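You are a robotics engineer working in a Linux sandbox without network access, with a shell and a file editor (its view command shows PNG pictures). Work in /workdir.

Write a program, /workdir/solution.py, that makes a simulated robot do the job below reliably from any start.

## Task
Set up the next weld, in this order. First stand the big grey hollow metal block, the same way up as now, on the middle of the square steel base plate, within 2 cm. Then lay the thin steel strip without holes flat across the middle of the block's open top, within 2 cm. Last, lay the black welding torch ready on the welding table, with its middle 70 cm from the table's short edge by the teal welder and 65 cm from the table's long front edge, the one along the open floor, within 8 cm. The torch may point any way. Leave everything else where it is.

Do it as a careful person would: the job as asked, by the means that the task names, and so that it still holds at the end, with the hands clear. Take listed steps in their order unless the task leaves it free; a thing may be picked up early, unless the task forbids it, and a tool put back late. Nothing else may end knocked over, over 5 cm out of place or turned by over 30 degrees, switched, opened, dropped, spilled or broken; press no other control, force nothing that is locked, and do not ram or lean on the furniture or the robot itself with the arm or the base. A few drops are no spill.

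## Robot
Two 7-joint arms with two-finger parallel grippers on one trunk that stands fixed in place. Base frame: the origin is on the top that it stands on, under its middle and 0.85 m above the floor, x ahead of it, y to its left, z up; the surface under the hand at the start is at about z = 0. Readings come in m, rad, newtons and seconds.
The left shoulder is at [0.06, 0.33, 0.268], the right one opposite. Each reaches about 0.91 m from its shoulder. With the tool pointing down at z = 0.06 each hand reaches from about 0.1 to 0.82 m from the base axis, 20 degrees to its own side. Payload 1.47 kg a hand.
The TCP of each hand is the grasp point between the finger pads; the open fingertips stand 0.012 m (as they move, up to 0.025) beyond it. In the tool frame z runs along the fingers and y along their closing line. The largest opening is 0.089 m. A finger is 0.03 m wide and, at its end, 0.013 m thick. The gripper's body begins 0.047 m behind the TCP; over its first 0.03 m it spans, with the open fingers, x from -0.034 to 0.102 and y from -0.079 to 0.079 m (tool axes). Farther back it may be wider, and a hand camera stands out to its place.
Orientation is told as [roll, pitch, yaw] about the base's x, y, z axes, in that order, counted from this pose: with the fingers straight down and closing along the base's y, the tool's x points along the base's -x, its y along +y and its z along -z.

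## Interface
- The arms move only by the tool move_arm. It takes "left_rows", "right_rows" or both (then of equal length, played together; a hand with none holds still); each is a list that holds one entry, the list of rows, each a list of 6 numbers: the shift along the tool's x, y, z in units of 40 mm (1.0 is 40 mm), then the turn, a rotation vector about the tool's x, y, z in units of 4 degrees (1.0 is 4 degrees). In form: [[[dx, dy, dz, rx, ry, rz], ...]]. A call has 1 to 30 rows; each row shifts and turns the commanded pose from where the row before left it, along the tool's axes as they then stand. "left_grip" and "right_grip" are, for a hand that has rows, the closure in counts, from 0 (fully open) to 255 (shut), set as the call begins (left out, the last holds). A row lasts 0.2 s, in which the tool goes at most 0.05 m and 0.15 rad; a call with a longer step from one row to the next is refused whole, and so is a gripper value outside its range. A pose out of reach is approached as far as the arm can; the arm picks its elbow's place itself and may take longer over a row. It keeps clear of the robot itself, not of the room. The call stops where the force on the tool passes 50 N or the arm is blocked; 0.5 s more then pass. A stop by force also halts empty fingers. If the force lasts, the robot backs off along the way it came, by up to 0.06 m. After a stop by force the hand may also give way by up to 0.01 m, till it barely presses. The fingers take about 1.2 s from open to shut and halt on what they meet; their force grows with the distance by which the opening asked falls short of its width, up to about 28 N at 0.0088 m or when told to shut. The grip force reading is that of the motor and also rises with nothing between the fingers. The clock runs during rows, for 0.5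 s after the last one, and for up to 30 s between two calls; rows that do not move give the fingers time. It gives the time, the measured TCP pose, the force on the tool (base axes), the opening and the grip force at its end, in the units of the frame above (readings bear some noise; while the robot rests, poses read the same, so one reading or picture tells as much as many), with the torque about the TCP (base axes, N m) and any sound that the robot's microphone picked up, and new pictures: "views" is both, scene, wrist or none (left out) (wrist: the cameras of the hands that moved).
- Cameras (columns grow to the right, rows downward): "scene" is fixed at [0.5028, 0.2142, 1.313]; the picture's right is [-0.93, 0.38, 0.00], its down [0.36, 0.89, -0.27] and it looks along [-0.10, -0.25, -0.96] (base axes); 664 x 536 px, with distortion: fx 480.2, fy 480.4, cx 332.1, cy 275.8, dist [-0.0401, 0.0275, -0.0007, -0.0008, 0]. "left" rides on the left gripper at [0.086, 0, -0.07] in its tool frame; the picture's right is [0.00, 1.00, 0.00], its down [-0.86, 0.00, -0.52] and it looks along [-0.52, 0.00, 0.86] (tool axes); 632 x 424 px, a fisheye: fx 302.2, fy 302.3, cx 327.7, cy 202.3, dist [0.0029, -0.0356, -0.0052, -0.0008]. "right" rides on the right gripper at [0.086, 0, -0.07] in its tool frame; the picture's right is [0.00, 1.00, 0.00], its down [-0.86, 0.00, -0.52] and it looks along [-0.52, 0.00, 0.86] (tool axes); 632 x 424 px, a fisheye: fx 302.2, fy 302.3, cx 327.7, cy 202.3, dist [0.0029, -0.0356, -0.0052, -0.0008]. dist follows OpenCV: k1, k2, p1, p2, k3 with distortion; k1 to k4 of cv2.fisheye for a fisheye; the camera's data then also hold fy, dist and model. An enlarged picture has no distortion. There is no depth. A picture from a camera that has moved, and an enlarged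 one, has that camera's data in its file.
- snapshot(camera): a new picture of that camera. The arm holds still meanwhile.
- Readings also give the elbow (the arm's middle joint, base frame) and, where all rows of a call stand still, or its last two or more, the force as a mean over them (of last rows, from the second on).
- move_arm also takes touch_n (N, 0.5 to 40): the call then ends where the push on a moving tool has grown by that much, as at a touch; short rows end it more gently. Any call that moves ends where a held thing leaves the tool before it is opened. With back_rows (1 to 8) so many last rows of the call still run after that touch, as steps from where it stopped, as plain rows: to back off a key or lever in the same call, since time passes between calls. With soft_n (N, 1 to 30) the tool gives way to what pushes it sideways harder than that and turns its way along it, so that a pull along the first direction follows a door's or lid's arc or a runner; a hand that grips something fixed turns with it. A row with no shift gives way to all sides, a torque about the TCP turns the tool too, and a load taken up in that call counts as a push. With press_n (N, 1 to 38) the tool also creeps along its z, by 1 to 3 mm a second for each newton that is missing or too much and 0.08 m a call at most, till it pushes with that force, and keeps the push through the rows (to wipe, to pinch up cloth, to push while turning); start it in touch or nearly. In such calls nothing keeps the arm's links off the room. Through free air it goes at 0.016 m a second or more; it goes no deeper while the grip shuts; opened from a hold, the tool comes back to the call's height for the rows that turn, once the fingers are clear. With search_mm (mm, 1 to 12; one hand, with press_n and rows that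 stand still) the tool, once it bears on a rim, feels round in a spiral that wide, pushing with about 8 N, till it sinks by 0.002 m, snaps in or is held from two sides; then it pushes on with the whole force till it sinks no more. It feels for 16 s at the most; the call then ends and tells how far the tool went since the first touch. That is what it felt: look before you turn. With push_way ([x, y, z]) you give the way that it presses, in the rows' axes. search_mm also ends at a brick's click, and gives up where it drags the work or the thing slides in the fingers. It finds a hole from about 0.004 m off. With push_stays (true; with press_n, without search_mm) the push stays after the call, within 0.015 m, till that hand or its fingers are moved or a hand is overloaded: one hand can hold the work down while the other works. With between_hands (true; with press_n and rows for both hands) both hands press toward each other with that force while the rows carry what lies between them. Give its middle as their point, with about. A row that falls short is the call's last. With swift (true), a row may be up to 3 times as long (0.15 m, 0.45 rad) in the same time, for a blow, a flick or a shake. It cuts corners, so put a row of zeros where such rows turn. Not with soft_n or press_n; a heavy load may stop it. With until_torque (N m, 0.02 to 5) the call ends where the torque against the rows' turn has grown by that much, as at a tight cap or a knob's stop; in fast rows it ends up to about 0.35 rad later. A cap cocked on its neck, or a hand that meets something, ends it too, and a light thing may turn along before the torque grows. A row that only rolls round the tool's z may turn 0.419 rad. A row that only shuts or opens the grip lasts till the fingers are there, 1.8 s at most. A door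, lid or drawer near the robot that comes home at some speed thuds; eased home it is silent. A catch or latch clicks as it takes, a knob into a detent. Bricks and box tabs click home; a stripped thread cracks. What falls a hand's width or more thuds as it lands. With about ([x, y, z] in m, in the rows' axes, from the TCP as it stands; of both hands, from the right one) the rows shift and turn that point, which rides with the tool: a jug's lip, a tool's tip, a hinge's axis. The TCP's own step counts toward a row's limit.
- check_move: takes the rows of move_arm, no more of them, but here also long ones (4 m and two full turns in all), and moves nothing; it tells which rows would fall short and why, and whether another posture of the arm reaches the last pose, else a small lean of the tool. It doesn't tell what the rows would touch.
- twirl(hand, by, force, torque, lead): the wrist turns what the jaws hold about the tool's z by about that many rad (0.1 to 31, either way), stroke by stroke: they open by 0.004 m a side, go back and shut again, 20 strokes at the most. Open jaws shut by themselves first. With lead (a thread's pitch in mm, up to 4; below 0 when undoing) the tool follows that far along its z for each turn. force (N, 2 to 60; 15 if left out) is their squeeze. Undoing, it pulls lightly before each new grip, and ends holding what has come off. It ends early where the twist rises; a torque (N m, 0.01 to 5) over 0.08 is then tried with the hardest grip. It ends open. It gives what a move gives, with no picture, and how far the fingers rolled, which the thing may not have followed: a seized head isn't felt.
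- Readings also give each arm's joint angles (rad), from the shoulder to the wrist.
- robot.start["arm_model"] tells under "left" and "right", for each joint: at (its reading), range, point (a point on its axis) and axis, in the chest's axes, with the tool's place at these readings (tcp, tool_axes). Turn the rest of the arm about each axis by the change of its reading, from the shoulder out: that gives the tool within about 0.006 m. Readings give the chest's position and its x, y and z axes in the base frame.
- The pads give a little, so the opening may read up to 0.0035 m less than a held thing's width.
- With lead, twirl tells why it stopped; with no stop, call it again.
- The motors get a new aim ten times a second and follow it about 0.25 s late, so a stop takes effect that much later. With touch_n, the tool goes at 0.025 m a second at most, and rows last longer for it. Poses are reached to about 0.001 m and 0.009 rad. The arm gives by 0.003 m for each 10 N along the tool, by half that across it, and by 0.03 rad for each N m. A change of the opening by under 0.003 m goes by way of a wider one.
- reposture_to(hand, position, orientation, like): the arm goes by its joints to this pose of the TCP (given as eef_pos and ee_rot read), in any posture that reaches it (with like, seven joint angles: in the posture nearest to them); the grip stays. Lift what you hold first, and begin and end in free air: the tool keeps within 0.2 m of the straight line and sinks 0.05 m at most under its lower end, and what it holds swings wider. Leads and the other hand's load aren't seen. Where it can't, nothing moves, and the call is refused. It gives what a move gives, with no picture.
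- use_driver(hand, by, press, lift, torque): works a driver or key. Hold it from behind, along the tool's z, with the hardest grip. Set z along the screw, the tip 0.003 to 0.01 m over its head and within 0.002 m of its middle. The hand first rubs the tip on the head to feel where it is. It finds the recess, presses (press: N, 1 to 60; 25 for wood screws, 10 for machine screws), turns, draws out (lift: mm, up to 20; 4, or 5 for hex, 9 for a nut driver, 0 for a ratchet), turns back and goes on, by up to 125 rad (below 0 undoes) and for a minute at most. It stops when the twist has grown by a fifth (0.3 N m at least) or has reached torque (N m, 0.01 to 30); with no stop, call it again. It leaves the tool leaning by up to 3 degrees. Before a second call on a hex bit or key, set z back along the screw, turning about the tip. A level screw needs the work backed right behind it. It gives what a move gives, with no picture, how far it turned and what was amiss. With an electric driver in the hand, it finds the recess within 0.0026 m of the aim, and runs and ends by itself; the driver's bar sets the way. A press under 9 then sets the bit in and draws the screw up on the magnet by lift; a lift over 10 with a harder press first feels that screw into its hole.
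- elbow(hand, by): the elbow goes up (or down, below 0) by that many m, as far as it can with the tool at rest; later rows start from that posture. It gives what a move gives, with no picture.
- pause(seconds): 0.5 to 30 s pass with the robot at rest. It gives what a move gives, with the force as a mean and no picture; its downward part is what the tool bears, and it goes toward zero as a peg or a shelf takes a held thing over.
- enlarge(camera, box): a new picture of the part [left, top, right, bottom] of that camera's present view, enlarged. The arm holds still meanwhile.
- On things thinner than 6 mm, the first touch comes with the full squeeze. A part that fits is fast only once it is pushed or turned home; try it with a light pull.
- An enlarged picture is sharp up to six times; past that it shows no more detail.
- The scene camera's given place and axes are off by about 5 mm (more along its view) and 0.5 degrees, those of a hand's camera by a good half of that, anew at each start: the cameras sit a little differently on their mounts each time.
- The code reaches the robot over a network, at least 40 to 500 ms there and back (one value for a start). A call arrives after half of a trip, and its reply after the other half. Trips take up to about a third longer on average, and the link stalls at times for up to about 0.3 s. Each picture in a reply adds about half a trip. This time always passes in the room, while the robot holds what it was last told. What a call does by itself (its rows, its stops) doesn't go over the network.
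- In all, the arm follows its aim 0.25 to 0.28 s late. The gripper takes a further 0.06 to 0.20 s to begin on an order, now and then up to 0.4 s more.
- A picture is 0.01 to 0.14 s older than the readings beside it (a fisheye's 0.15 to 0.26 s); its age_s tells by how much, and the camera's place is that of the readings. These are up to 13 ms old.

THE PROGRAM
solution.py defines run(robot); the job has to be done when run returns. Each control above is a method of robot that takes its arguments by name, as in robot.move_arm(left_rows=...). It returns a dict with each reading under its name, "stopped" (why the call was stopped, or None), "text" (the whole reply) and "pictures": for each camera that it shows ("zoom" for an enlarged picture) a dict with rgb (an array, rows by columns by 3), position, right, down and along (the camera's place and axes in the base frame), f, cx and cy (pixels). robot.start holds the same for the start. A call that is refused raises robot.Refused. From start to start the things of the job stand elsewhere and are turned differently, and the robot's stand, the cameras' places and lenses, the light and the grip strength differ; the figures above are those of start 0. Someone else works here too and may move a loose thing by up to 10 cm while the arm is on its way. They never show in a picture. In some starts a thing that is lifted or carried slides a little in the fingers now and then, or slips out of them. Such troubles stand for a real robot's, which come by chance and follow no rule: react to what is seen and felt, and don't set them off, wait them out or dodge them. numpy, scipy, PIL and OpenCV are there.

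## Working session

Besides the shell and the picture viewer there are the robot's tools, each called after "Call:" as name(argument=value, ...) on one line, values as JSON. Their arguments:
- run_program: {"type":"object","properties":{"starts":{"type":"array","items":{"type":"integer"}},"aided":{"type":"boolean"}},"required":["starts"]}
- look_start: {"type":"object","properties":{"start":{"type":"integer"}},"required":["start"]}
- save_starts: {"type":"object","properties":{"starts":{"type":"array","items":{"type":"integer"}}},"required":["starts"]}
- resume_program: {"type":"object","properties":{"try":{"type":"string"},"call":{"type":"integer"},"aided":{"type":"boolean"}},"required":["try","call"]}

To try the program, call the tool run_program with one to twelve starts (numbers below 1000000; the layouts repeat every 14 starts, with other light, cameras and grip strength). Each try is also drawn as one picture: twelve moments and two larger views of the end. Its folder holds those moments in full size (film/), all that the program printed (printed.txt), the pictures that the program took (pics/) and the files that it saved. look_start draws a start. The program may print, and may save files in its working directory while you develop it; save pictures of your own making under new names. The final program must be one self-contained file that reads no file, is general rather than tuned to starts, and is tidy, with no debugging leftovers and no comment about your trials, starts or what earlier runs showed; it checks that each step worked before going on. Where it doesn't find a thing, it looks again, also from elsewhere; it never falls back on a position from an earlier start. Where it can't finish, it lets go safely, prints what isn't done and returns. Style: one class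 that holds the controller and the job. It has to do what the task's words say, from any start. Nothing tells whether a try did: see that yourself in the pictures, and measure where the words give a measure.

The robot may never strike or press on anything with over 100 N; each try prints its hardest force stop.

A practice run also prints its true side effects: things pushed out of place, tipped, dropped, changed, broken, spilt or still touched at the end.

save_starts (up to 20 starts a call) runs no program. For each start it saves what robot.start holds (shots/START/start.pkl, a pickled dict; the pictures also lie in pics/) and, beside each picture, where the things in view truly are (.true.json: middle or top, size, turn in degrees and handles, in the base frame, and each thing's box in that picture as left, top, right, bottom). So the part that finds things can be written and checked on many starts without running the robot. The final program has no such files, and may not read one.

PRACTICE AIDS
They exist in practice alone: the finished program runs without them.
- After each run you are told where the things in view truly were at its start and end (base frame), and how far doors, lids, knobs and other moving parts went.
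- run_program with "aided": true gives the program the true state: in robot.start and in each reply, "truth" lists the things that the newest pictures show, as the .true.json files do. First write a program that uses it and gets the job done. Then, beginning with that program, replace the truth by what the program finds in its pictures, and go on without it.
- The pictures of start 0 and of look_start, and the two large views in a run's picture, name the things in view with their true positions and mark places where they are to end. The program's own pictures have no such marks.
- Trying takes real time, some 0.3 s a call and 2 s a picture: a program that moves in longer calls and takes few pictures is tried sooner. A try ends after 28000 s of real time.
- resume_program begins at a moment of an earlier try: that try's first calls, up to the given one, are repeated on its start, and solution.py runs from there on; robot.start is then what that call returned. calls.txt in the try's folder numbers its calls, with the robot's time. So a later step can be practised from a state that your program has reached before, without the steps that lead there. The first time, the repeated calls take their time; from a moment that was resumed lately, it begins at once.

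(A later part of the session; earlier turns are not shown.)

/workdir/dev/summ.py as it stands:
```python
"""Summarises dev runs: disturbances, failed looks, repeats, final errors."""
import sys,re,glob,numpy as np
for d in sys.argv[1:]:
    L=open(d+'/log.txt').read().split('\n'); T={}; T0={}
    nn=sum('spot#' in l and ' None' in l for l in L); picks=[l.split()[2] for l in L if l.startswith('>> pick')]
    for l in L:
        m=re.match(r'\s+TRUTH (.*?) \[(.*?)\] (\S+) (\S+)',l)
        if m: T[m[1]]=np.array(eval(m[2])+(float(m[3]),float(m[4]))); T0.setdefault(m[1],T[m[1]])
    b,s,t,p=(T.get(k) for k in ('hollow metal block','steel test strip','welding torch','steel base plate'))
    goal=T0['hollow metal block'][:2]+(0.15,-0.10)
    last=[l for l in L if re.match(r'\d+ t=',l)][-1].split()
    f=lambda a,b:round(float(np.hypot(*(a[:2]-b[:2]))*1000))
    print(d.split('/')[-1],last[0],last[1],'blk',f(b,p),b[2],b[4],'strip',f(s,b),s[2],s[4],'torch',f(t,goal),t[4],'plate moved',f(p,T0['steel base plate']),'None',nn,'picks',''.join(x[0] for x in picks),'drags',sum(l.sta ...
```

Call:
run_program(starts=[34,35,36,37,38,39], aided=true)

```text
start 34: the program ran to its end; ended at 380 s after 196 calls; force stops 0; side effects: none; picture: runs/014_start34/film.png
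truly, at the start (base frame, m): hollow metal block middle [0.37, 0.13, 0.048], turned -90.0 degrees; base plate top top [0.544, 0.392, 0.008], turned -90.0 degrees; steel test strip middle [0.288, 0.371, 0.003], turned -90.0 degrees; welding torch middle [0.499, -0.233, 0.027], turned -30.0 degrees; welding table tool side top [0.52, -0.29, 0.0], turned -90.0 degrees; steel base plate middle [0.544, 0.392, 0.004], turned -90.0 degrees; knurled fixture pin middle [0.5, 0.5, 0.009], turned -19.0 degrees; gas nozzle middle [0.463, -0.028, 0.027], turned -30.0 degrees; flat fixture stop middle [0.5, 0.528, 0.006], turned -90.0 degrees; knurled fixture pin middle [0.5, 0.55, 0.009], turned -90.0 degrees; knurled fixture pin middle [0.6, 0.5, 0.009], turned 18.0 degrees; knurled fixture pin middle [0.65, 0.35, 0.009], turned 55.0 degrees; knurled fixture pin middle [0.65, 0.4, 0.009], turned -16.0 degrees; flat fixture stop middle [0.65, 0.378, 0.006], turned -90.0 degrees; flat fixture stop middle [0.6, 0.528, 0.006], turned -90.0 degrees; knurled fixture pin middle [0.6, 0.55, 0.009], turned -53.0 degrees
truly, at the end (base frame, m): hollow metal block middle [0.547, 0.392, 0.056], turned -91.0 degrees; base plate top top [0.544, 0.392, 0.008], turned -90.0 degrees; steel test strip middle [0.549, 0.391, 0.108], turned -1.0 degrees; welding torch middle [0.549, -0.002, 0.027], turned -24.0 degrees; welding table tool side top [0.52, -0.29, 0.0], turned -90.0 degrees; knurled fixture pin middle [0.5, 0.5, 0.009], turned -19.0 degrees; knurled fixture pin middle [0.5, 0.55, 0.009], turned -90.0 degrees; flat fixture stop middle [0.5, 0.528, 0.006], turned -90.0 degrees; steel base plate middle [0.544, 0.392, 0.004], turned -90.0 degrees; knurled fixture pin middle [0.6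, 0.5, 0.009], turned 18.0 degrees; knurled fixture pin middle [0.6, 0.55, 0.009], turned -53.0 degrees; flat fixture stop middle [0.6, 0.528, 0.006], turned -90.0 degrees; voltage dial middle [0.388, -0.915, 0.075], turned to 80.0 degrees (shut 0.0, open 240.0); gas nozzle middle [0.493, 0.199, 0.027], turned -24.0 degrees; knurled fixture pin middle [0.65, 0.4, 0.009], turned -16.0 degrees
truly, parts that move: voltage dial turns from 0 (shut) to 240 (open) degrees: 80 at the start, 80 to 80 on the way, 80 at the end; torch trigger slides from 0 (shut) to 3 (open) mm: -0 at the start, -0 to -0 on the way, -0 at the end; anti-spatter spray bottle trigger turns from 0 (shut) to 20 (open) degrees: -0 at the start, -0 to -0 on the way, -0 at the end
FORCED block at 0.122
Done: stand the block on the base plate.
FORCED strip at 0.078
Done: lay the strip across the block.
Done: lay the torch ready.

start 35: the program ran to its end; ended at 464 s after 211 calls; force stops 0; side effects: none; picture: runs/014_start35/film.png
truly, at the start (base frame, m): hollow metal block middle [0.42, 0.13, 0.048], turned -90.0 degrees; base plate top top [0.594, 0.392, 0.008], turned -90.0 degrees; steel test strip middle [0.323, 0.451, 0.003], turned -90.0 degrees; welding torch middle [0.549, -0.233, 0.027], turned -30.0 degrees; welding table tool side top [0.57, -0.29, 0.0], turned -90.0 degrees; gas nozzle middle [0.513, -0.028, 0.027], turned -30.0 degrees; torch trigger middle [0.439, -0.335, 0.053], slid to -0.0 (shut 0.0, open 0.003); steel base plate middle [0.594, 0.392, 0.004], turned -90.0 degrees; knurled fixture pin middle [0.55, 0.5, 0.009], turned -19.0 degrees
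truly, at the end (base frame, m): hollow metal block middle [0.596, 0.393, 0.056], turned -91.0 degrees; base plate top top [0.594, 0.392, 0.008], turned -90.0 degrees; steel test strip middle [0.596, 0.394, 0.108], turned 0.0 degrees; welding torch middle [0.598, 0.003, 0.027], turned -27.0 degrees; welding table tool side top [0.57, -0.29, 0.0], turned -90.0 degrees; knurled fixture pin middle [0.55, 0.5, 0.009], turned -19.0 degrees; knurled fixture pin middle [0.55, 0.55, 0.009], turned -90.0 degrees; flat fixture stop middle [0.55, 0.528, 0.006], turned -90.0 degrees; steel base plate middle [0.594, 0.392, 0.004], turned -90.0 degrees; voltage dial middle [0.438, -0.915, 0.075], turned to 80.0 degrees (shut 0.0, open 240.0); knurled fixture pin middle [0.65, 0.5, 0.009], turned 18.0 degrees; knurled fixture pin middle [0.65, 0.55, 0.009], turned -53.0 degrees; flat fixture stop middle [0.65, 0.527, 0.006], turned -90.0 degrees
truly, parts that move: torch trigger slides from 0 (shut) to 3 (open) mm: -0 at the start, -0 to -0 on the way, -0 at the end; voltage dial turns from 0 (shut) to 240 (open) degrees: 80 at the start, 80 to 80 on the way, 80 at the end; anti-spatter spray bottle trigger turns from 0 (shut) to 20 (open) degrees: -0 at the start, -0 to -0 on the way, -0 at the end
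FORCED block at 0.079
Done: stand the block on the base plate.
FORCED strip at 0.108
Done: lay the strip across the block.
Done: lay the torch ready.

start 36: the program ran to its end; ended at 310 s after 161 calls; force stops 0; side effects: strip was dropped, not set down; picture: runs/014_start36/film.png
truly, at the start (base frame, m): hollow metal block middle [0.37, 0.03, 0.048], turned -90.0 degrees; base plate top top [0.544, 0.292, 0.008], turned -90.0 degrees; steel test strip middle [0.178, 0.027, 0.003], turned -90.0 degrees; welding torch middle [0.499, -0.333, 0.027], turned -30.0 degrees; welding table tool side top [0.52, -0.39, 0.0], turned -90.0 degrees; gas nozzle middle [0.463, -0.128, 0.027], turned -30.0 degrees; torch trigger middle [0.389, -0.435, 0.053], slid to -0.0 (shut 0.0, open 0.003); steel base plate middle [0.544, 0.292, 0.004], turned -90.0 degrees; knurled fixture pin middle [0.5, 0.4, 0.009], turned -19.0 degrees; knurled fixture pin middle [0.65, 0.25, 0.009], turned 55.0 degrees
truly, at the end (base frame, m): hollow metal block middle [0.545, 0.295, 0.056], turned -91.0 degrees; base plate top top [0.544, 0.292, 0.008], turned -90.0 degrees; steel test strip middle [0.547, 0.294, 0.108], turned -1.0 degrees; welding torch middle [0.541, -0.086, 0.027], turned -27.0 degrees; welding table tool side top [0.52, -0.39, 0.0], turned -90.0 degrees; knurled fixture pin middle [0.5, 0.45, 0.009], turned -90.0 degrees; flat fixture stop middle [0.5, 0.427, 0.006], turned -90.0 degrees; knurled fixture pin middle [0.5, 0.4, 0.009], turned -19.0 degrees; knurled fixture pin middle [0.6, 0.45, 0.009], turned -53.0 degrees; flat fixture stop middle [0.6, 0.427, 0.006], turned -90.0 degrees; knurled fixture pin middle [0.6, 0.4, 0.009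], turned 18.0 degrees; steel base plate middle [0.544, 0.292, 0.004], turned -90.0 degrees
truly, parts that move: torch trigger slides from 0 (shut) to 3 (open) mm: -0 at the start, -0 to -0 on the way, -0 at the end; anti-spatter spray bottle trigger turns from 0 (shut) to 20 (open) degrees: -0 at the start, -0 to -0 on the way, -0 at the end
FORCED block at 0.102
Done: stand the block on the base plate.
FORCED strip at 0.05
Done: lay the strip across the block.
Done: lay the torch ready.

start 37: the program ran to its end; ended at 260 s after 136 calls; force stops 0; side effects: none; picture: runs/014_start37/film.png
truly, at the start (base frame, m): hollow metal block middle [0.37, 0.13, 0.048], turned -90.0 degrees; base plate top top [0.544, 0.392, 0.008], turned -90.0 degrees; steel test strip middle [0.2, 0.084, 0.003], turned -90.0 degrees; welding torch middle [0.499, -0.233, 0.027], turned -30.0 degrees; welding table tool side top [0.52, -0.29, 0.0], turned -90.0 degrees; gas nozzle middle [0.463, -0.028, 0.027], turned -30.0 degrees; torch trigger middle [0.389, -0.335, 0.053], slid to -0.0 (shut 0.0, open 0.003); steel base plate middle [0.544, 0.392, 0.004], turned -90.0 degrees; knurled fixture pin middle [0.5, 0.5, 0.009], turned -19.0 degrees; knurled fixture pin middle [0.65, 0.35, 0.009], turned 55.0 degrees; flat fixture stop middle [0.5, 0.527, 0.006], turned -90.0 degrees; flat fixture stop middle [0.65, 0.377, 0.006], turned -90.0 degrees; knurled fixture pin middle [0.5, 0.55, 0.009], turned -90.0 degrees; knurled fixture pin middle [0.65, 0.4, 0.009], turned -16.0 degrees; knurled fixture pin middle [0.6, 0.5, 0.009], turned 18.0 degrees; small square tube middle [0.835, -0.1, 0.03], turned -99.0 degrees
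truly, at the end (base frame, m): hollow metal block middle [0.546, 0.39, 0.056], turned -90.0 degrees; base plate top top [0.544, 0.392, 0.008], turned -90.0 degrees; steel test strip middle [0.545, 0.39, 0.108], turned 0.0 degrees; welding torch middle [0.551, 0.01, 0.027], turned -25.0 degrees; welding table tool side top [0.52, -0.29, 0.0], turned -90.0 degrees; knurled fixture pin middle [0.5, 0.5, 0.009], turned -19.0 degrees; knurled fixture pin middle [0.5, 0.55, 0.009], turned -90.0 degrees; flat fixture stop middle [0.5, 0.527, 0.006], turned -90.0 degrees; steel base plate middle [0.544, 0.392, 0.004], turned -90.0 degrees; knurled fixture pin middle [0.6, 0.5, 0.009], turned 18.0 degrees; knurled fixture pin middle [0.6, 0.55, 0.009], turned -53.0 degrees; flat fixture stop middle [0.6, 0.527, 0.006], turned -90.0 degrees; voltage dial middle [0.388, -0.915, 0.075], turned to 80.0 degrees (shut 0.0, open 240.0); gas nozzle middle [0.498, 0.211, 0.027], turned -25.0 degrees; knurled fixture pin middle [0.65, 0.4, 0.009], turned -16.0 degrees
truly, parts that move: torch trigger slides from 0 (shut) to 3 (open) mm: -0 at the start, -0 to -0 on the way, -0 at the end; voltage dial turns from 0 (shut) to 240 (open) degrees: 80 at the start, 80 to 80 on the way, 80 at the end; anti-spatter spray bottle trigger turns from 0 (shut) to 20 (open) degrees: -0 at the start, -0 to -0 on the way, -0 at the end
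FORCED block at 0.034
Done: stand the block on the base plate.
FORCED strip at 0.037
Done: lay the strip across the block.
Done: lay the torch ready.

start 38: the program ran to its end; ended at 563 s after 283 calls; force stops 0; side effects: strip was dropped, not set down; picture: runs/014_start38/film.png
truly, at the start (base frame, m): hollow metal block middle [0.37, 0.08, 0.048], turned -90.0 degrees; base plate top top [0.544, 0.342, 0.008], turned -90.0 degrees; steel test strip middle [0.199, 0.331, 0.003], turned -90.0 degrees; welding torch middle [0.499, -0.283, 0.027], turned -30.0 degrees; welding table tool side top [0.52, -0.34, 0.0], turned -90.0 degrees; gas nozzle middle [0.463, -0.078, 0.027], turned -30.0 degrees; torch trigger middle [0.389, -0.385, 0.053], slid to -0.0 (shut 0.0, open 0.003); steel base plate middle [0.544, 0.342, 0.004], turned -90.0 degrees; knurled fixture pin middle [0.5, 0.45, 0.009], turned -19.0 degrees
truly, at the end (base frame, m): hollow metal block middle [0.544, 0.342, 0.056], turned -90.0 degrees; base plate top top [0.544, 0.342, 0.008], turned -90.0 degrees; steel test strip middle [0.431, 0.206, 0.003], turned -75.0 degrees; welding torch middle [0.499, -0.283, 0.027], turned -30.0 degrees; welding table tool side top [0.52, -0.34, 0.0], turned -90.0 degrees; knurled fixture pin middle [0.5, 0.5, 0.009], turned -90.0 degrees; knurled fixture pin middle [0.5, 0.45, 0.009], turned -19.0 degrees; flat fixture stop middle [0.5, 0.477, 0.006], turned -90.0 degrees; torch trigger middle [0.389, -0.385, 0.053], slid to -0.0 (shut 0.0, open 0.003); knurled fixture pin middle [0.6, 0.5, 0.009], turned -53.0 degrees; knurled fixture pin middle [0.6, 0.45, 0.009], turned 18.0 degrees; steel base plate middle [0.544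, 0.342, 0.004], turned -90.0 degrees; flat fixture stop middle [0.6, 0.477, 0.006], turned -90.0 degrees; voltage dial middle [0.388, -0.965, 0.075], turned to 80.0 degrees (shut 0.0, open 240.0)
truly, parts that move: torch trigger slides from 0 (shut) to 3 (open) mm: -0 at the start, -0 to -0 on the way, -0 at the end; voltage dial turns from 0 (shut) to 240 (open) degrees: 80 at the start, 80 to 80 on the way, 80 at the end
FORCED block at 0.036
Done: stand the block on the base plate.
Not done: lay the strip across the block; lay the torch ready (the strip does not get onto the middle of the block).

start 39: the program ran to its end; ended at 450 s after 229 calls; force stops 0; side effects: none; picture: runs/014_start39/film.png
truly, at the start (base frame, m): hollow metal block middle [0.37, 0.08, 0.048], turned -90.0 degrees; base plate top top [0.544, 0.342, 0.008], turned -90.0 degrees; steel test strip middle [0.224, 0.355, 0.003], turned -90.0 degrees; welding torch middle [0.499, -0.283, 0.027], turned -30.0 degrees; welding table tool side top [0.52, -0.34, 0.0], turned -90.0 degrees; gas nozzle middle [0.463, -0.078, 0.027], turned -30.0 degrees; steel base plate middle [0.544, 0.342, 0.004], turned -90.0 degrees; knurled fixture pin middle [0.5, 0.45, 0.009], turned -19.0 degrees; flat fixture stop middle [0.5, 0.477, 0.006], turned -90.0 degrees; knurled fixture pin middle [0.65, 0.3, 0.009], turned 55.0 degrees; knurled fixture pin middle [0.65, 0.35, 0.009], turned -16.0 degrees; knurled fixture pin middle [0.5, 0.5, 0.009], turned -90.0 degrees; knurled fixture pin middle [0.6, 0.45, 0.009], turned 18.0 degrees; flat fixture stop middle [0.65, 0.327, 0.006], turned -90.0 degrees; flat fixture stop middle [0.6, 0.477, 0.006], turned -90.0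 degrees; knurled fixture pin middle [0.6, 0.5, 0.009], turned -53.0 degrees
truly, at the end (base frame, m): hollow metal block middle [0.545, 0.344, 0.056], turned -90.0 degrees; base plate top top [0.544, 0.342, 0.008], turned -90.0 degrees; steel test strip middle [0.545, 0.344, 0.108], turned 1.0 degrees; welding torch middle [0.549, -0.04, 0.027], turned -27.0 degrees; welding table tool side top [0.52, -0.34, 0.0], turned -90.0 degrees; knurled fixture pin middle [0.5, 0.5, 0.009], turned -90.0 degrees; knurled fixture pin middle [0.5, 0.45, 0.009], turned -19.0 degrees; flat fixture stop middle [0.5, 0.477, 0.006], turned -90.0 degrees; knurled fixture pin middle [0.6, 0.5, 0.009], turned -53.0 degrees; knurled fixture pin middle [0.6, 0.45, 0.009], turned 18.0 degrees; steel base plate middle [0.544, 0.342, 0.004], turned -90.0 degrees; flat fixture stop middle [0.6, 0.477, 0.006], turned -90.0 degrees; voltage dial middle [0.388, -0.965, 0.075], turned to 80.0 degrees (shut 0.0, open 240.0)
truly, parts that move: torch trigger slides from 0 (shut) to 3 (open) mm: -0 at the start, -0 to -0 on the way, -0 at the end; voltage dial turns from 0 (shut) to 240 (open) degrees: 80 at the start, 80 to 80 on the way, 80 at the end; anti-spatter spray bottle trigger turns from 0 (shut) to 20 (open) degrees: -0 at the start, -0 to -0 on the way, -0 at the end
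FORCED block at 0.102
Done: stand the block on the base plate.
FORCED strip at 0.053
Done: lay the strip across the block.
Done: lay the torch ready.
```

```bash
cd /workdir; python dev/summ.py runs/014_*; python dev/ev.py runs/014_*
```

```text
014_start34 196 t=380.2 blk 3 0.056 0.0 strip 2 0.108 180.0 torch 43 90.0 plate moved 0 None 0 picks bbbsssssst drags 1 3
014_start35 211 t=463.9 blk 2 0.056 0.0 strip 1 0.108 0.0 torch 39 90.0 plate moved 0 None 2 picks bbsst drags 5 3
014_start36 161 t=309.6 blk 3 0.056 0.0 strip 2 0.108 180.0 torch 26 90.0 plate moved 0 None 1 picks bbsssst drags 1 3
014_start37 136 t=259.7 blk 3 0.056 0.0 strip 1 0.108 0.0 torch 37 90.0 plate moved 0 None 1 picks bbssst drags 1 3
014_start38 283 t=563.2 blk 0 0.056 0.0 strip 177 0.003 0.0 torch 264 90.0 plate moved 0 None 0 picks bbbbbbs drags 11 1
014_start39 229 t=450.3 blk 2 0.056 0.0 strip 0 0.108 0.0 torch 35 90.0 plate moved 0 None 0 picks bbbbssssst drags 3 3
014_start34 
  PICK block(0.37,0.13,0.048 y-90 t0) ALARM[1.2,-0.3,-8.8] abort 
  PICK block(0.451,0.249,0.048 y-90 t0) ALARM[-0.1,-1.0,-8.7] abort 
  PICK block(0.518,0.349,0.056 y-90 t0) lower 
  PICK strip(0.288,0.371,0.003 y-90 t0) [75 row 7: the held thing left the tool] abort 
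  PICK strip(0.289,0.371,0.003 y-89 t0) [86 row 9: the held thing left the tool] abort 
  PICK strip(0.289,0.371,0.003 y-87 t0) [97 row 6: the held thing left the tool] abort 
  PICK strip(0.282,0.368,0.003 y-83 t0) [109 row 16: the held thing left the tool heard: thud] abort 
  PICK strip(0.546,0.145,0.003 y8 t0) abort 
  DRAG(0.549,0.303,0.009 y-8 t169) 
  PICK strip(0.553,0.212,0.003 y-2 t180) lower 
  PICK torch(0.499,-0.233,0.027 y-30 t90) lower
014_start35 None:#5bl None:#12ba 
  PICK block(0.382,0.076,0.048 y-95 t0) ALARM[-0.7,0.3,-8.9] abort 
  PICK block(0.515,0.273,0.048 y-92 t0) lower OFF:#21st [ 3. -18.4] 
  PICK strip(0.323,0.451,0.003 y-90 t0) abort 
  DRAG(0.598,0.305,0.009 y-1 t14) 
  DRAG(0.6,0.267,0.003 y0 t0) 
  DRAG(0.602,0.267,0.003 y0 t0) 
  DRAG(0.605,0.267,0.003 y0 t0) 
  DRAG(0.606,0.266,0.003 y-1 t0) 
  PICK strip(0.613,0.207,0.003 y0 t0) lower 
  PICK torch(0.549,-0.233,0.027 y-30 t90) lower
014_start36 
  PICK block(0.37,0.03,0.048 y-90 t0) ALARM[-0.3,0.5,-8.1] abort 
  PICK block(0.465,0.173,0.048 y-91 t0) lower 
  PICK strip(0.178,0.027,0.003 y-90 t0) [60 row 8: the held thing left the tool] abort 
  PICK strip(0.171,0.026,0.003 y-96 t0) abort None:#20st 
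  DRAG(0.542,0.173,0.007 y-18 t174) 
  PICK strip(0.539,0.115,0.003 y-3 t180) [106 row 9: the held thing left the tool heard: thud] abort 
  PICK strip(0.536,0.116,0.003 y-14 t180) lower 
  PICK torch(0.499,-0.333,0.027 y-30 t90) lower
014_start37 
  PICK block(0.37,0.13,0.048 y-90 t0) abort 
  PICK block(0.527,0.364,0.056 y-90 t0) lower 
  PICK strip(0.2,0.084,0.003 y-90 t0) None:#17st 
  DRAG(0.126,0.129,0.003 y-97 t0) 
  PICK strip(0.148,0.063,0.003 y-97 t0) abort 
  PICK strip(0.544,0.386,0.108 y0 t0) lower 
  PICK torch(0.499,-0.233,0.027 y-30 t90) lower
014_start38 
  PICK block(0.37,0.08,0.048 y-90 t0) abort 
  PICK block(0.368,0.081,0.048 y-90 t0) ALARM[0.3,-0.2,0.2] abort 
  PICK block(0.391,0.115,0.048 y-90 t0) ALARM[-0.1,0.8,-8.4] abort 
  PICK block(0.495,0.271,0.055 y-90 t7) abort 
  PICK block(0.495,0.268,0.055 y-90 t7) abort 
  PICK block(0.493,0.263,0.054 y-90 t7) lower 
  DRAG(0.199,0.331,0.003 y-90 t0) 
  DRAG(0.199,0.331,0.003 y-90 t0) 
  PICK strip(0.343,0.332,0.003 y-90 t0) [139 row 10: the held thing left the tool heard: thud] abort 
  DRAG(0.447,0.239,0.003 y-52 t0) 
  DRAG(0.425,0.205,0.003 y-82 t0) 
  DRAG(0.427,0.205,0.003 y-80 t0) 
  DRAG(0.428,0.205,0.003 y-80 t0) 
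  DRAG(0.429,0.206,0.003 y-79 t0) 
  DRAG(0.429,0.206,0.003 y-78 t0) 
  DRAG(0.43,0.206,0.003 y-77 t0) 
  DRAG(0.431,0.206,0.003 y-76 t0) 
  DRAG(0.431,0.206,0.003 y-76 t0)
014_start39 
  PICK block(0.37,0.08,0.048 y-90 t0) abort 
  PICK block(0.487,0.253,0.054 y-93 t6) abort 
  PICK block(0.487,0.249,0.053 y-94 t6) BLOCKED[-0.2,1.1,0.2] 
  PICK block(0.486,0.249,0.053 y-93 t6) lower 
  DRAG(0.224,0.355,0.003 y-90 t0) 
  PICK strip(0.338,0.372,0.003 y-90 t0) [98 row 9: the held thing left the tool heard: thud] abort 
  PICK strip(0.382,0.323,0.003 y-71 t0) [114 row 9: the held thing left the tool] abort 
  PICK strip(0.384,0.322,0.003 y-69 t0) [128 row 9: the held thing left the tool] abort 
  PICK strip(0.386,0.323,0.003 y-69 t0) [144 row 6: the held thing left the tool heard: thud] abort 
  DRAG(0.545,0.261,0.01 y-1 t17) 
  DRAG(0.548,0.217,0.003 y0 t0) 
  PICK strip(0.546,0.162,0.003 y4 t0) lower 
  PICK torch(0.499,-0.283,0.027 y-30 t90) lower
```

```bash
cd /workdir; awk '/>> pick strip/{f=1} f' runs/014_start36/log.txt | grep -v 'TRUTH \(hollow\|steel base\|weld\)' | cut -c1-250 | sed 's/ q \[[^]]*\]//' | head -100
```

```text
>> pick strip
54 t=100.5 l 1 {'left_grip': 65} [0.1794, 0.029, 0.1816] [ 0.2  0.  89.5] F [-0.13, 0.09, -0.31] T [0.01, 0.01, 0.02] w 0.0658 
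55 t=102.3 l 6  [0.1769, 0.0298, 0.0492] [ 0.1  0.1 89. ] F [0.31, -0.4, -0.39] T [0.0, -0.01, 0.01] w 0.0658 
   spot#17 strip [ 0.177   0.0269  0.0055 89.4     0.      0.    ] err [-1.  -0.1] 0.5s
57 t=105.4 l 9 {'touch_n': 3} [0.1779, 0.0257, 0.0197] [ 0.   0.  89.5] F [-0.4, 0.3, 0.6] T [0.01, -0.06, -0.03] w 0.0658 row 9: TOUCH
58 t=106.6 l 3  [0.1779, 0.0262, 0.0221] [ 0.1  0.  89.5] F [-0.04, 0.33, -0.25] T [-0.02, -0.01, -0.02] w 0.0658 
59 t=108.5 l 1 {'left_grip': 255} [0.1782, 0.0259, 0.0231] [ 0.   0.1 89.5] F [0.09, 0.14, 1.0] T [0.04, 0.02, -0.04] w 0.05 
60 t=110.5 l 9  [0.1787, 0.0246, 0.1344] [-0.2  0.4 89.5] F [0.4, -0.7, 0.9] T [0.06, 0.0, 0.01] w 0.0132 row 8: the held thing left the tool
      TRUTH steel test strip [0.171, 0.026, 0.003] -96.0 0
>> lower strip 0.0
61 t=112.3 l 1 {'left_grip': 65} [0.1783, 0.026, 0.1324] [-0.1  0.2 89.5] F [-0.02, 0.06, -0.07] T [0.02, -0.01, 0.0] w 0.0664 
62 t=113.9 l 5  [0.1798, 0.0273, 0.1828] [-0.2  0.4 89.5] F [-0.16, 0.17, 0.35] T [0.0, -0.01, 0.02] w 0.0664 
>> find left strip
63 t=115.1 l 3  [0.1791, 0.0264, 0.1797] [ 0.1  0.  89.4] F [0.26, -0.33, -0.16] T [-0.01, -0.02, 0.01] w 0.0664 
   spot#18 strip [ 0.1706  0.026   0.0054 83.3     0.      0.    ] err [-0.4 -0. ] 1.6s
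>> pick strip
65 t=117.7 l 1 {'left_grip': 65} [0.1791, 0.0264, 0.1797] [ 0.1  0.  89.5] F [-0.27, -0.15, -0.49] T [-0.01, 0.01, 0.0] w 0.0664 
66 t=119.5 l 6  [0.1674, 0.027, 0.0494] [-0.1  0.  83.3] F [0.02, -0.48, -0.38] T [0.0, 0.0, -0.02] w 0.0664 
   spot#19 strip [ 0.1702  0.0258  0.0056 83.3     0.      0.    ] err [-0.8 -0.2] 0.6s
68 t=122.7 l 9 {'touch_n': 3} [0.1703, 0.0238, 0.0196] [-0.1  0.  83.3] F [1.0, -0.4, 0.7] T [0.03, 0.02, 0.0] w 0.0664 row 9: TOUCH
69 t=123.9 l 3  [0.1703, 0.024, 0.0226] [-0.1  0.  83.3] F [0.02, 0.36, 0.07] T [0.03, 0.01, -0.01] w 0.0664 
70 t=125.6 l 1 {'left_grip': 255} [0.1701, 0.024, 0.0229] [-0.1  0.  83.3] F [-0.31, 0.06, 0.59] T [-0.08, 0.03, 0.01] w 0.0501 
      TRUTH steel test strip [0.17, 0.026, 0.003] -97.0 0
71 t=128.0 l 9  [0.17, 0.0236, 0.1493] [ 0.1 -0.1 83.3] F [0.13, 0.14, -2.62] T [-0.02, 0.01, 0.01] w 0.0501 
      TRUTH steel test strip [0.17, 0.026, 0.129] -97.0 0
72 t=132.2 l 18  [0.5411, 0.0934, 0.1477] [  0.1   0.  178.6] F [0.74, -0.36, -2.67] T [0.01, -0.02, -0.01] w 0.0501 
      TRUTH steel test strip [0.539, 0.094, 0.124] -1.0 0
73 t=134.0 l 6  [0.5447, 0.2461, 0.1495] [  0.   -0.1 178.9] F [-0.31, 0.36, -2.73] T [-0.03, -0.04, -0.02] w 0.0501 
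      TRUTH steel test strip [0.542, 0.246, 0.126] -1.0 0
74 t=135.0 l 2 {'left_grip': 0} [0.5446, 0.2935, 0.1478] [  0.1   0.  178.8] F [0.1, 0.6, -0.8] T [0.03, 0.0, -0.02] w 0.0885 
      TRUTH steel test strip [0.542, 0.173, 0.007] -18.0 176
>> lower strip 0.0
75 t=136.6 l 1 {'left_grip': 65} [0.5446, 0.2941, 0.1479] [  0.    0.  178.9] F [0.05, -0.13, 0.12] T [0.01, 0.01, 0.02] w 0.0669 
      TRUTH steel test strip [0.542, 0.173, 0.007] -18.0 174
76 t=138.0 l 4  [0.5444, 0.295, 0.1984] [  0.    0.  178.9] F [-0.13, -0.04, 0.22] T [0.03, 0.01, 0.0] w 0.0669 
>> find left strip
77 t=142.2 l 18  [0.5434, 0.2944, 0.1792] [ 0.1 -0.1 83.4] F [-0.24, -0.08, -0.28] T [0.01, 0.01, 0.0] w 0.0669 
   spot#20 strip None 3.5s
79 t=149.8 l 17  [0.5441, 0.2947, 0.1801] [  0.2  -0.2 173.2] F [0.3, -0.41, -0.13] T [-0.01, -0.02, 0.01] w 0.0669 
   spot#21 strip [  0.5388   0.1731   0.0091 161.8     -1.6     -5.4   ] err [-3.2  0.1] 2.8s
81 t=157.2 l 19  [0.5375, 0.1723, 0.1808] [ 0.   0.1 71.9] F [0.04, -0.06, 0.14] T [0.0, -0.02, 0.01] w 0.0669 
   spot#22 strip [  0.5412   0.1719   0.0091 161.6     -2.1     -9.8   ] err [-0.8 -1.1] 2.2s
83 t=161.3 l 6  [0.5438, 0.2949, 0.2348] [-0.3  0.1 88.8] F [-0.12, 0.34, 0.2] T [0.04, -0.01, -0.03] w 0.0669 
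   spot#23 block [ 0.5444  0.2941  0.1048 -1.5     0.      0.    ] err [-0.6 -0.9] 0.3s
>> drag_strip [ 0.5444  0.2941  0.1048 -0.026   0.      0.    ] 0.19
85 t=165.7 l 17  [0.539, 0.0704, 0.2122] [-28.2  -0.1 178.4] F [-0.22, 0.0, 0.3] T [-0.02, -0.01, 0.04] w 0.0669 
86 t=167.5 l 6  [0.5391, 0.1355, 0.0889] [-28.1   0.  178.5] F [0.22, -0.22, -0.74] T [0.0, -0.01, -0.01] w 0.0669 
   spot#24 strip [  0.5405   0.1728   0.0094 161.7     -1.6     -5.8   ] err [-1.5 -0.2] 2.4s
88 t=171.9 l 1 {'left_grip': 255} [0.5391, 0.1355, 0.0889] [-28.1   0.  178.5] F [0.02, -0.16, -0.19] T [0.01, 0.0, 0.0] w 0.0 
89 t=175.9 l 18 {'touch_n': 3} [0.5405, 0.1651, 0.0346] [-28.1   0.  178.6] F [-1.4, 0.3, 0.2] T [0.03, 0.0, 0.0] w 0.0 row 17: TOUCH
      TRUTH steel test strip [0.543, 0.173, 0.007] -18.0 174
90 t=179.1 l 13 {'press_n': 10} [0.5392, 0.0963, 0.031] [-28.1   0.1 178.5] F [-1.5, 0.3, 8.7] T [0.01, 0.13, -0.11] w 0.0 
      TRUTH steel test strip [0.539, 0.115, 0.003] -3.0 180
91 t=180.5 l 4  [0.5351, 0.071, 0.0783] [-28.1   0.  178.5] F [-0.03, 0.0, 0.47] T [-0.02, 0.04, 0.0] w 0.0 
92 t=182.9 l 9  [0.5392, 0.0702, 0.2381] [-28.1   0.  178.5] F [0.21, -0.09, 0.01] T [-0.01, 0.0, 0.0] w 0.0 
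93 t=185.6 l 0  [0.3797, 0.0798, 0.3202] [-0.1  0.  89.8] F [-0.1, -0.1, 0.0] T [-0.01, 0.0, 0.01] w 0.0 
94 t=187.8 l 1 {'left_grip': 0} [0.3798, 0.0799, 0.3198] [-0.1  0.1 89.8] F [-0.18, 0.17, -0.06] T [-0.01, 0.0, 0.06] w 0.0888 
>> find left strip
95 t=191.2 l 14  [0.5396, 0.1068, 0.1777] [  0.1  -0.4 161.8] F [0.25, -0.04, -0.57] T [-0.02, 0.03, 0.03] w 0.0888 
   spot#25 strip [  0.5375   0.1154   0.0044 176.6      0.       0.    ] err [-1.5  0.4] 2.6s
97 t=197.3 l 14  [0.5435, 0.2947, 0.2363] [-0.1  0.1 88.6] F [0.23, 0.16, -0.32] T [0.0, -0.02, 0.02] w 0.0888 
   spot#26 block [ 0.5443  0.2947  0.1044 -1.4     0.      0.    ] err [-0.7 -0.3] 0.3s
>> pick strip
99 t=198.9 l 1 {'left_grip': 65} [0.5435, 0.2945, 0.2361] [-0.1  0.1 88.7] F [0.13, 0.08, -0.14] T [-0.02, 0.0, 0.0] w 0.066 
100 t=202.7 l 16  [0.5371, 0.1149, 0.1785] [  0.   -0.1 176.6] F [-0.12, 0.03, -0.24] T [0.0, -0.01, -0.01] w 0.066 
101 t=204.5 l 6  [0.5386, 0.1153, 0.0513] [  0.   -0.1 176.5] F [0.34, 0.11, -0.6] T [0.02, 0.01, 0.01] w 0.066 
   spot#27 strip [  0.5371   0.1155   0.0051 176.9      0.       0.    ] err [-1.9  0.5] 0.7s
103 t=207.9 l 9 {'touch_n': 3} [0.537, 0.1159, 0.0197] [  0.   -0.1 177. ] F [-1.5, 0.4, 1.5] T [-0.06, -0.02, -0.02] w 0.066 row 9: TOUCH
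104 t=209.1 l 3  [0.537, 0.1158, 0.0228] [ -0.1  -0.1 177. ] F [0.15, -0.06, 0.01] T [0.0, 0.01, 0.0] w 0.066 
105 t=211.0 l 1 {'left_grip': 255} [0.5372, 0.1153, 0.0239] [ -0.1   0.1 177. ] F [-0.28, 0.17, 1.64] T [-0.12, -0.23, -0.01] w 0.0501 
106 t=213.5 l 9  [0.5379, 0.1136, 0.1489] [ -0.1   0.1 177. ] F [0.1, 0.07, -0.83] T [0.0, -0.01, -0.02] w 0.0095 row 9: the held thing left the tool heard: thud
      TRUTH steel test strip [0.536, 0.116, 0.003] -14.0 180
>> lower strip 0.0
107 t=215.3 l 1 {'left_grip': 65} [0.5379, 0.1137, 0.1487] [ -0.1   0.1 177. ] F [-0.02, 0.06, -0.03] T [0.02, -0.03, -0.01] w 0.0663 
108 t=216.9 l 5  [0.5385, 0.1137, 0.2025] [ -0.1   0.1 177. ] F [-0.09, -0.26, 0.09] T [-0.01, -0.03, 0.0] w 0.0663 
>> find left strip
109 t=218.1 l 3  [0.5378, 0.1136, 0.1817] [ -0.1   0.1 177. ] F [0.05, -0.26, -0.21] T [0.0, 0.01, 0.02] w 0.0663 
   spot#28 strip [  0.5346   0.1162   0.0049 165.6      0.       0.    ] err [-1.4  0.2] 2.8s
111 t=225.1 l 17  [0.5431, 0.2959, 0.2327] [-0.2  0.1 88.6] F [-0.28, -0.05, -0.03] T [0.01, 0.0, 0.02] w 0.0663 
   spot#29 block [ 0.5442  0.2947  0.1047 -1.3     0.      0.    ] err [-0.8 -0.3] 0.2s
>> pick strip
113 t=226.2 l 1 {'left_grip': 65} [0.5431, 0.2958, 0.2326] [-0.2  0.1 88.6] F [-0.05, -0.21, 0.38] T [0.0, 0.03, 0.0] w 0.0663 
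114 t=229.8 l 15  [0.5351, 0.1141, 0.1805] [  0.1   0.  165.3] F [0.04, -0.17, -0.04] T [0.0, 0.01, 0.0] w 0.0663 
115 t=231.6 l 6  [0.5334, 0.1157, 0.0475] [  0.    0.  165.7] F [0.1, -0.12, -0.61] T [0.0, -0.01, -0.01] w 0.0663 
   spot#30 strip [  0.5343   0.1159   0.0052 165.7      0.       0.    ] err [-1.7 -0.1] 0.7s
117 t=235.0 l 9 {'touch_n': 3} [0.534, 0.1168, 0.0198] [  0.    0.  165.8] F [0.1, 0.4, 1.7] T [0.04, 0.02, 0.01] w 0.0663 row 9: TOUCH
118 t=236.2 l 3  [0.534, 0.1167, 0.0222] [  0.    0.1 165.7] F [0.07, 0.16, 0.1] T [-0.01, -0.02, 0.0] w 0.0663 
119 t=238.1 l 1 {'left_grip': 255} [0.5346, 0.1168, 0.0231] [  0.    0.1 165.7] F [-0.67, 0.25, 1.88] T [-0.03, -0.3, -0.04] w 0.0503 
120 t=240.5 l 9  [0.5325, 0.1167, 0.1503] [  0.    0.1 165.7] F [-0.04, 0.26, -2.33] T [-0.03, 0.0, -0.01] w 0.0503 
      TRUTH steel test strip [0.534, 0.116, 0.13] -14.0 180
121 t=242.1 l 5  [0.5403, 0.0953, 0.1505] [  0.1   0.  178.6] F [0.2, -0.19, -2.4] T [-0.03, -0.03, -0.01] w 0.0503 
      TRUTH steel test strip [0.542, 0.095, 0.13] -1.0 180
122 t=244.1 l 7  [0.5424, 0.2949, 0.1527] [ -0.1  -0.3 178.7] F [-0.38, 0.72, -3.03] T [0.02, 0.01, 0.0] w 0.0503 
      TRUTH steel test strip [0.544, 0.295, 0.133] -1.0 180
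>> lower strip 0.115719160801084
123 t=246.2 l 9 {'touch_n': 3} [0.545, 0.2945, 0.1277] [  0.   -0.3 178.7] F [-0.1, -0.5, -2.6] T [-0.01, -0.01, 0.0] w 0.0503 row 8: TOUCH
      TRUTH steel test strip [0.547, 0.294, 0.108] -1.0 180
124 t=247.4 l 1 {'left_grip': 65} [0.545, 0.2944, 0.1277] [  0.   -0.3 178.7] F [0.21, 0.0, -0.7] T [0.0, 0.01, 0.03] w 0.0668 
125 t=249.0 l 5  [0.5428, 0.2953, 0.179] [  0.   -0.3 178.7] F [-0.25, -0.12, 0.14] T [0.0, -0.01, -0.01] w 0.0668 
>> find left strip
```

```bash
cd /workdir; awk '/>> drag/{n++} n==4||n==5' runs/014_start38/log.txt | grep -v 'TRUTH \(hollow\|steel base\|weld\)' | cut -c1-250 | head -50
```

```text
>> drag_strip [0.543  0.3428 0.1042 0.0004 0.     0.    ] 0.23105284657958425
160 t=299.6 l 11  [0.3561, 0.1292, 0.209] [-28.2  -0.1 138.8] F [-0.41, -0.03, 0.14] T [0.0, -0.04, -0.03] w 0.0887 q [ 0.2 -0.4  0.7  2.5 -0.3  1.   0.2] 
161 t=301.5 l 6  [0.4005, 0.1792, 0.085] [-28.2  -0.1 139.3] F [0.4, -0.05, -0.53] T [0.02, 0.01, -0.01] w 0.0887 q [-0.1 -0.1  0.7  2.6 -0.8  0.7  0.5] 
   spot#39 strip [ 0.4243  0.206   0.0054 98.1     0.      0.    ] err [-0.7  1. ] 2.7s
163 t=306.4 l 1 {'left_grip': 255} [0.4005, 0.1792, 0.0849] [-28.2  -0.1 139.2] F [-0.01, -0.07, 0.04] T [0.03, -0.01, -0.04] w 0.0 q [-0.1 -0.1  0.7  2.6 -0.8  0.7  0.5] 
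164 t=310.4 l 18 {'touch_n': 3} [0.4199, 0.2004, 0.031] [-27.9   0.  139.2] F [0.2, 0.3, 0.5] T [-0.02, 0.02, 0.0] w 0.0 q [-0.1  0.2  0.6  2.6 -1.1  0.6  0.8] row 17: TOUCH
      TRUTH steel test strip [0.428, 0.206, 0.003] -81.0 0
165 t=313.2 l 11 {'press_n': 10} [0.3871, 0.1633, 0.0268] [-27.9   0.  139.2] F [0.0, -0.1, 0.4] T [0.0, 0.0, 0.02] w 0.0 q [-0.   0.2  0.7  2.6 -1.1  0.7  0.9] 
      TRUTH steel test strip [0.427, 0.205, 0.003] -80.0 0
166 t=314.7 l 4  [0.3677, 0.1417, 0.08] [-27.9   0.  139.2] F [-0.36, 0.13, 0.63] T [-0.02, 0.0, 0.02] w 0.0 q [ 0.  -0.   0.8  2.6 -0.7  0.7  0.6] 
167 t=317.1 l 9  [0.3689, 0.1423, 0.2392] [-27.9   0.1 139.2] F [-0.59, 0.47, 0.16] T [0.0, -0.04, -0.03] w 0.0 q [ 0.2 -0.4  0.6  2.4 -0.3  1.1  0.1] 
168 t=319.2 l 0  [0.3796, 0.0798, 0.3198] [ 0.   0.1 90.1] F [0.0, 0.7, 0.3] T [0.02, 0.0, -0.03] w 0.0 q [ 0.4 -0.3  0.2  2.   0.1  1.4 -1. ] 
169 t=321.4 l 1 {'left_grip': 0} [0.3796, 0.0798, 0.3196] [ 0.   0.1 90. ] F [-0.01, -0.1, 0.1] T [-0.03, 0.02, -0.03] w 0.0889 q [ 0.4 -0.3  0.2  2.   0.1  1.4 -1. ] 
>> find left strip
170 t=323.5 l 7  [0.3913, 0.1694, 0.1811] [ 0.1 -0.2 97.9] F [0.25, -0.12, -0.27] T [-0.01, 0.04, 0.0] w 0.0889 q [ 0.3 -0.3  0.1  2.5  0.   1.  -1. ] 
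   spot#40 strip [  0.426    0.2055   0.0058 100.       0.       0.    ] err [-1.   0.5] 0.9s
172 t=326.0 l 4  [0.4262, 0.2057, 0.18] [  0.    0.  100.2] F [0.34, 0.17, -0.04] T [0.0, -0.02, -0.06] w 0.0889 q [ 0.3 -0.2  0.1  2.4  0.   0.9 -1.1] 
   spot#41 strip [  0.4262   0.2061   0.0048 100.1      0.       0.    ] err [-0.8  1.1] 2.0s
174 t=330.2 l 7  [0.5433, 0.3429, 0.2344] [-0.1  0.1 90.1] F [0.77, 0.01, 0.27] T [-0.01, -0.04, 0.0] w 0.0889 q [ 0.1  0.  -0.1  2.   0.   1.1 -1.6] 
   spot#42 block [0.5428 0.3432 0.1043 0.     0.     0.    ] err [-1.2  1.2] 0.3s
>> drag_strip [0.5428 0.3432 0.1043 0.0008 0.     0.    ] 0.2299881531007278
176 t=333.8 l 12  [0.3599, 0.1289, 0.209] [-28.1  -0.1 139.6] F [-0.27, -0.24, -0.04] T [-0.02, 0.02, 0.01] w 0.0889 q [ 0.2 -0.4  0.6  2.5 -0.3  1.   0.2] 
177 t=335.6 l 6  [0.4033, 0.1777, 0.0853] [-28.   -0.1 139.5] F [0.4, 0.32, -0.31] T [-0.01, 0.0, 0.0] w 0.0889 q [-0.  -0.   0.6  2.6 -0.8  0.7  0.5] 
   spot#43 strip [ 0.4259  0.2066  0.0052 99.8     0.      0.    ] err [-1.1  1.6] 3.2s
179 t=341.1 l 1 {'left_grip': 255} [0.4033, 0.1778, 0.0853] [-28.   -0.1 139.6] F [-0.01, -0.1, 0.28] T [-0.01, 0.0, -0.01] w 0.0 q [-0.  -0.   0.6  2.6 -0.8  0.7  0.5] 
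180 t=345.2 l 18 {'touch_n': 3} [0.4221, 0.2005, 0.0311] [-28.   -0.1 139.6] F [0.0, 0.6, 1.3] T [-0.01, 0.01, 0.0] w 0.0 q [-0.1  0.2  0.6  2.6 -1.1  0.6  0.8] row 17: TOUCH
      TRUTH steel test strip [0.429, 0.205, 0.003] -80.0 0
181 t=348.1 l 11 {'press_n': 10} [0.3894, 0.162, 0.0268] [-28.1  -0.1 139.6] F [-1.1, 0.7, 0.5] T [0.0, 0.0, -0.03] w 0.0 q [ 0.   0.2  0.6  2.6 -1.1  0.7  0.9] 
      TRUTH steel test strip [0.428, 0.205, 0.003] -80.0 0
182 t=349.5 l 4  [0.3707, 0.1405, 0.0804] [-28.   -0.1 139.5] F [-0.21, 0.25, 0.42] T [-0.02, -0.01, -0.03] w 0.0 q [ 0.1 -0.   0.7  2.6 -0.7  0.8  0.6] 
183 t=352.0 l 9  [0.3712, 0.1408, 0.2388] [-28.   -0.1 139.5] F [-0.37, 0.29, 0.48] T [-0.02, 0.03, -0.02] w 0.0 q [ 0.2 -0.4  0.6  2.4 -0.3  1.1  0.2] 
184 t=354.1 l 0  [0.3804, 0.0795, 0.3197] [ 0.   0.  89.8] F [0.2, 0.6, -0.4] T [0.0, -0.02, 0.02] w 0.0 q [ 0.4 -0.3  0.2  2.   0.1  1.4 -1. ] 
185 t=356.1 l 1 {'left_grip': 0} [0.38, 0.0802, 0.3197] [ 0.   0.1 89.9] F [0.12, -0.02, -0.05] T [-0.04, 0.05, 0.02] w 0.0888 q [ 0.4 -0.3  0.2  2.   0.1  1.4 -1. ] 
>> find left strip
186 t=358.2 l 7  [0.3932, 0.1693, 0.1805] [  0.2   0.  100. ] F [0.43, 0.35, -0.47] T [0.02, -0.03, -0.01] w 0.0888 q [ 0.3 -0.3  0.1  2.5  0.   1.  -1. ] 
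   spot#44 strip [  0.4275   0.2056   0.0063 100.4      0.       0.    ] err [-0.5  0.6] 1.3s
188 t=361.2 l 4  [0.4273, 0.2061, 0.1813] [ -0.2  -0.1 100.5] F [-0.01, 0.35, -0.01] T [-0.03, 0.0, -0.01] w 0.0888 q [ 0.3 -0.2  0.   2.4  0.   0.9 -1.1] 
   spot#45 strip [  0.4278   0.2066   0.0045 100.5      0.       0.    ] err [-0.2  1.6] 1.3s
190 t=364.7 l 7  [0.5416, 0.3432, 0.2341] [-0.3  0.  90.2] F [0.14, 0.42, -0.18] T [0.01, 0.03, 0.01] w 0.0888 q [ 0.1  0.  -0.2  2.   0.   1.1 -1.6] 
   spot#46 block [ 0.5429  0.3428  0.1045 -0.1     0.      0.    ] err [-1.1  0.8] 0.2s
```

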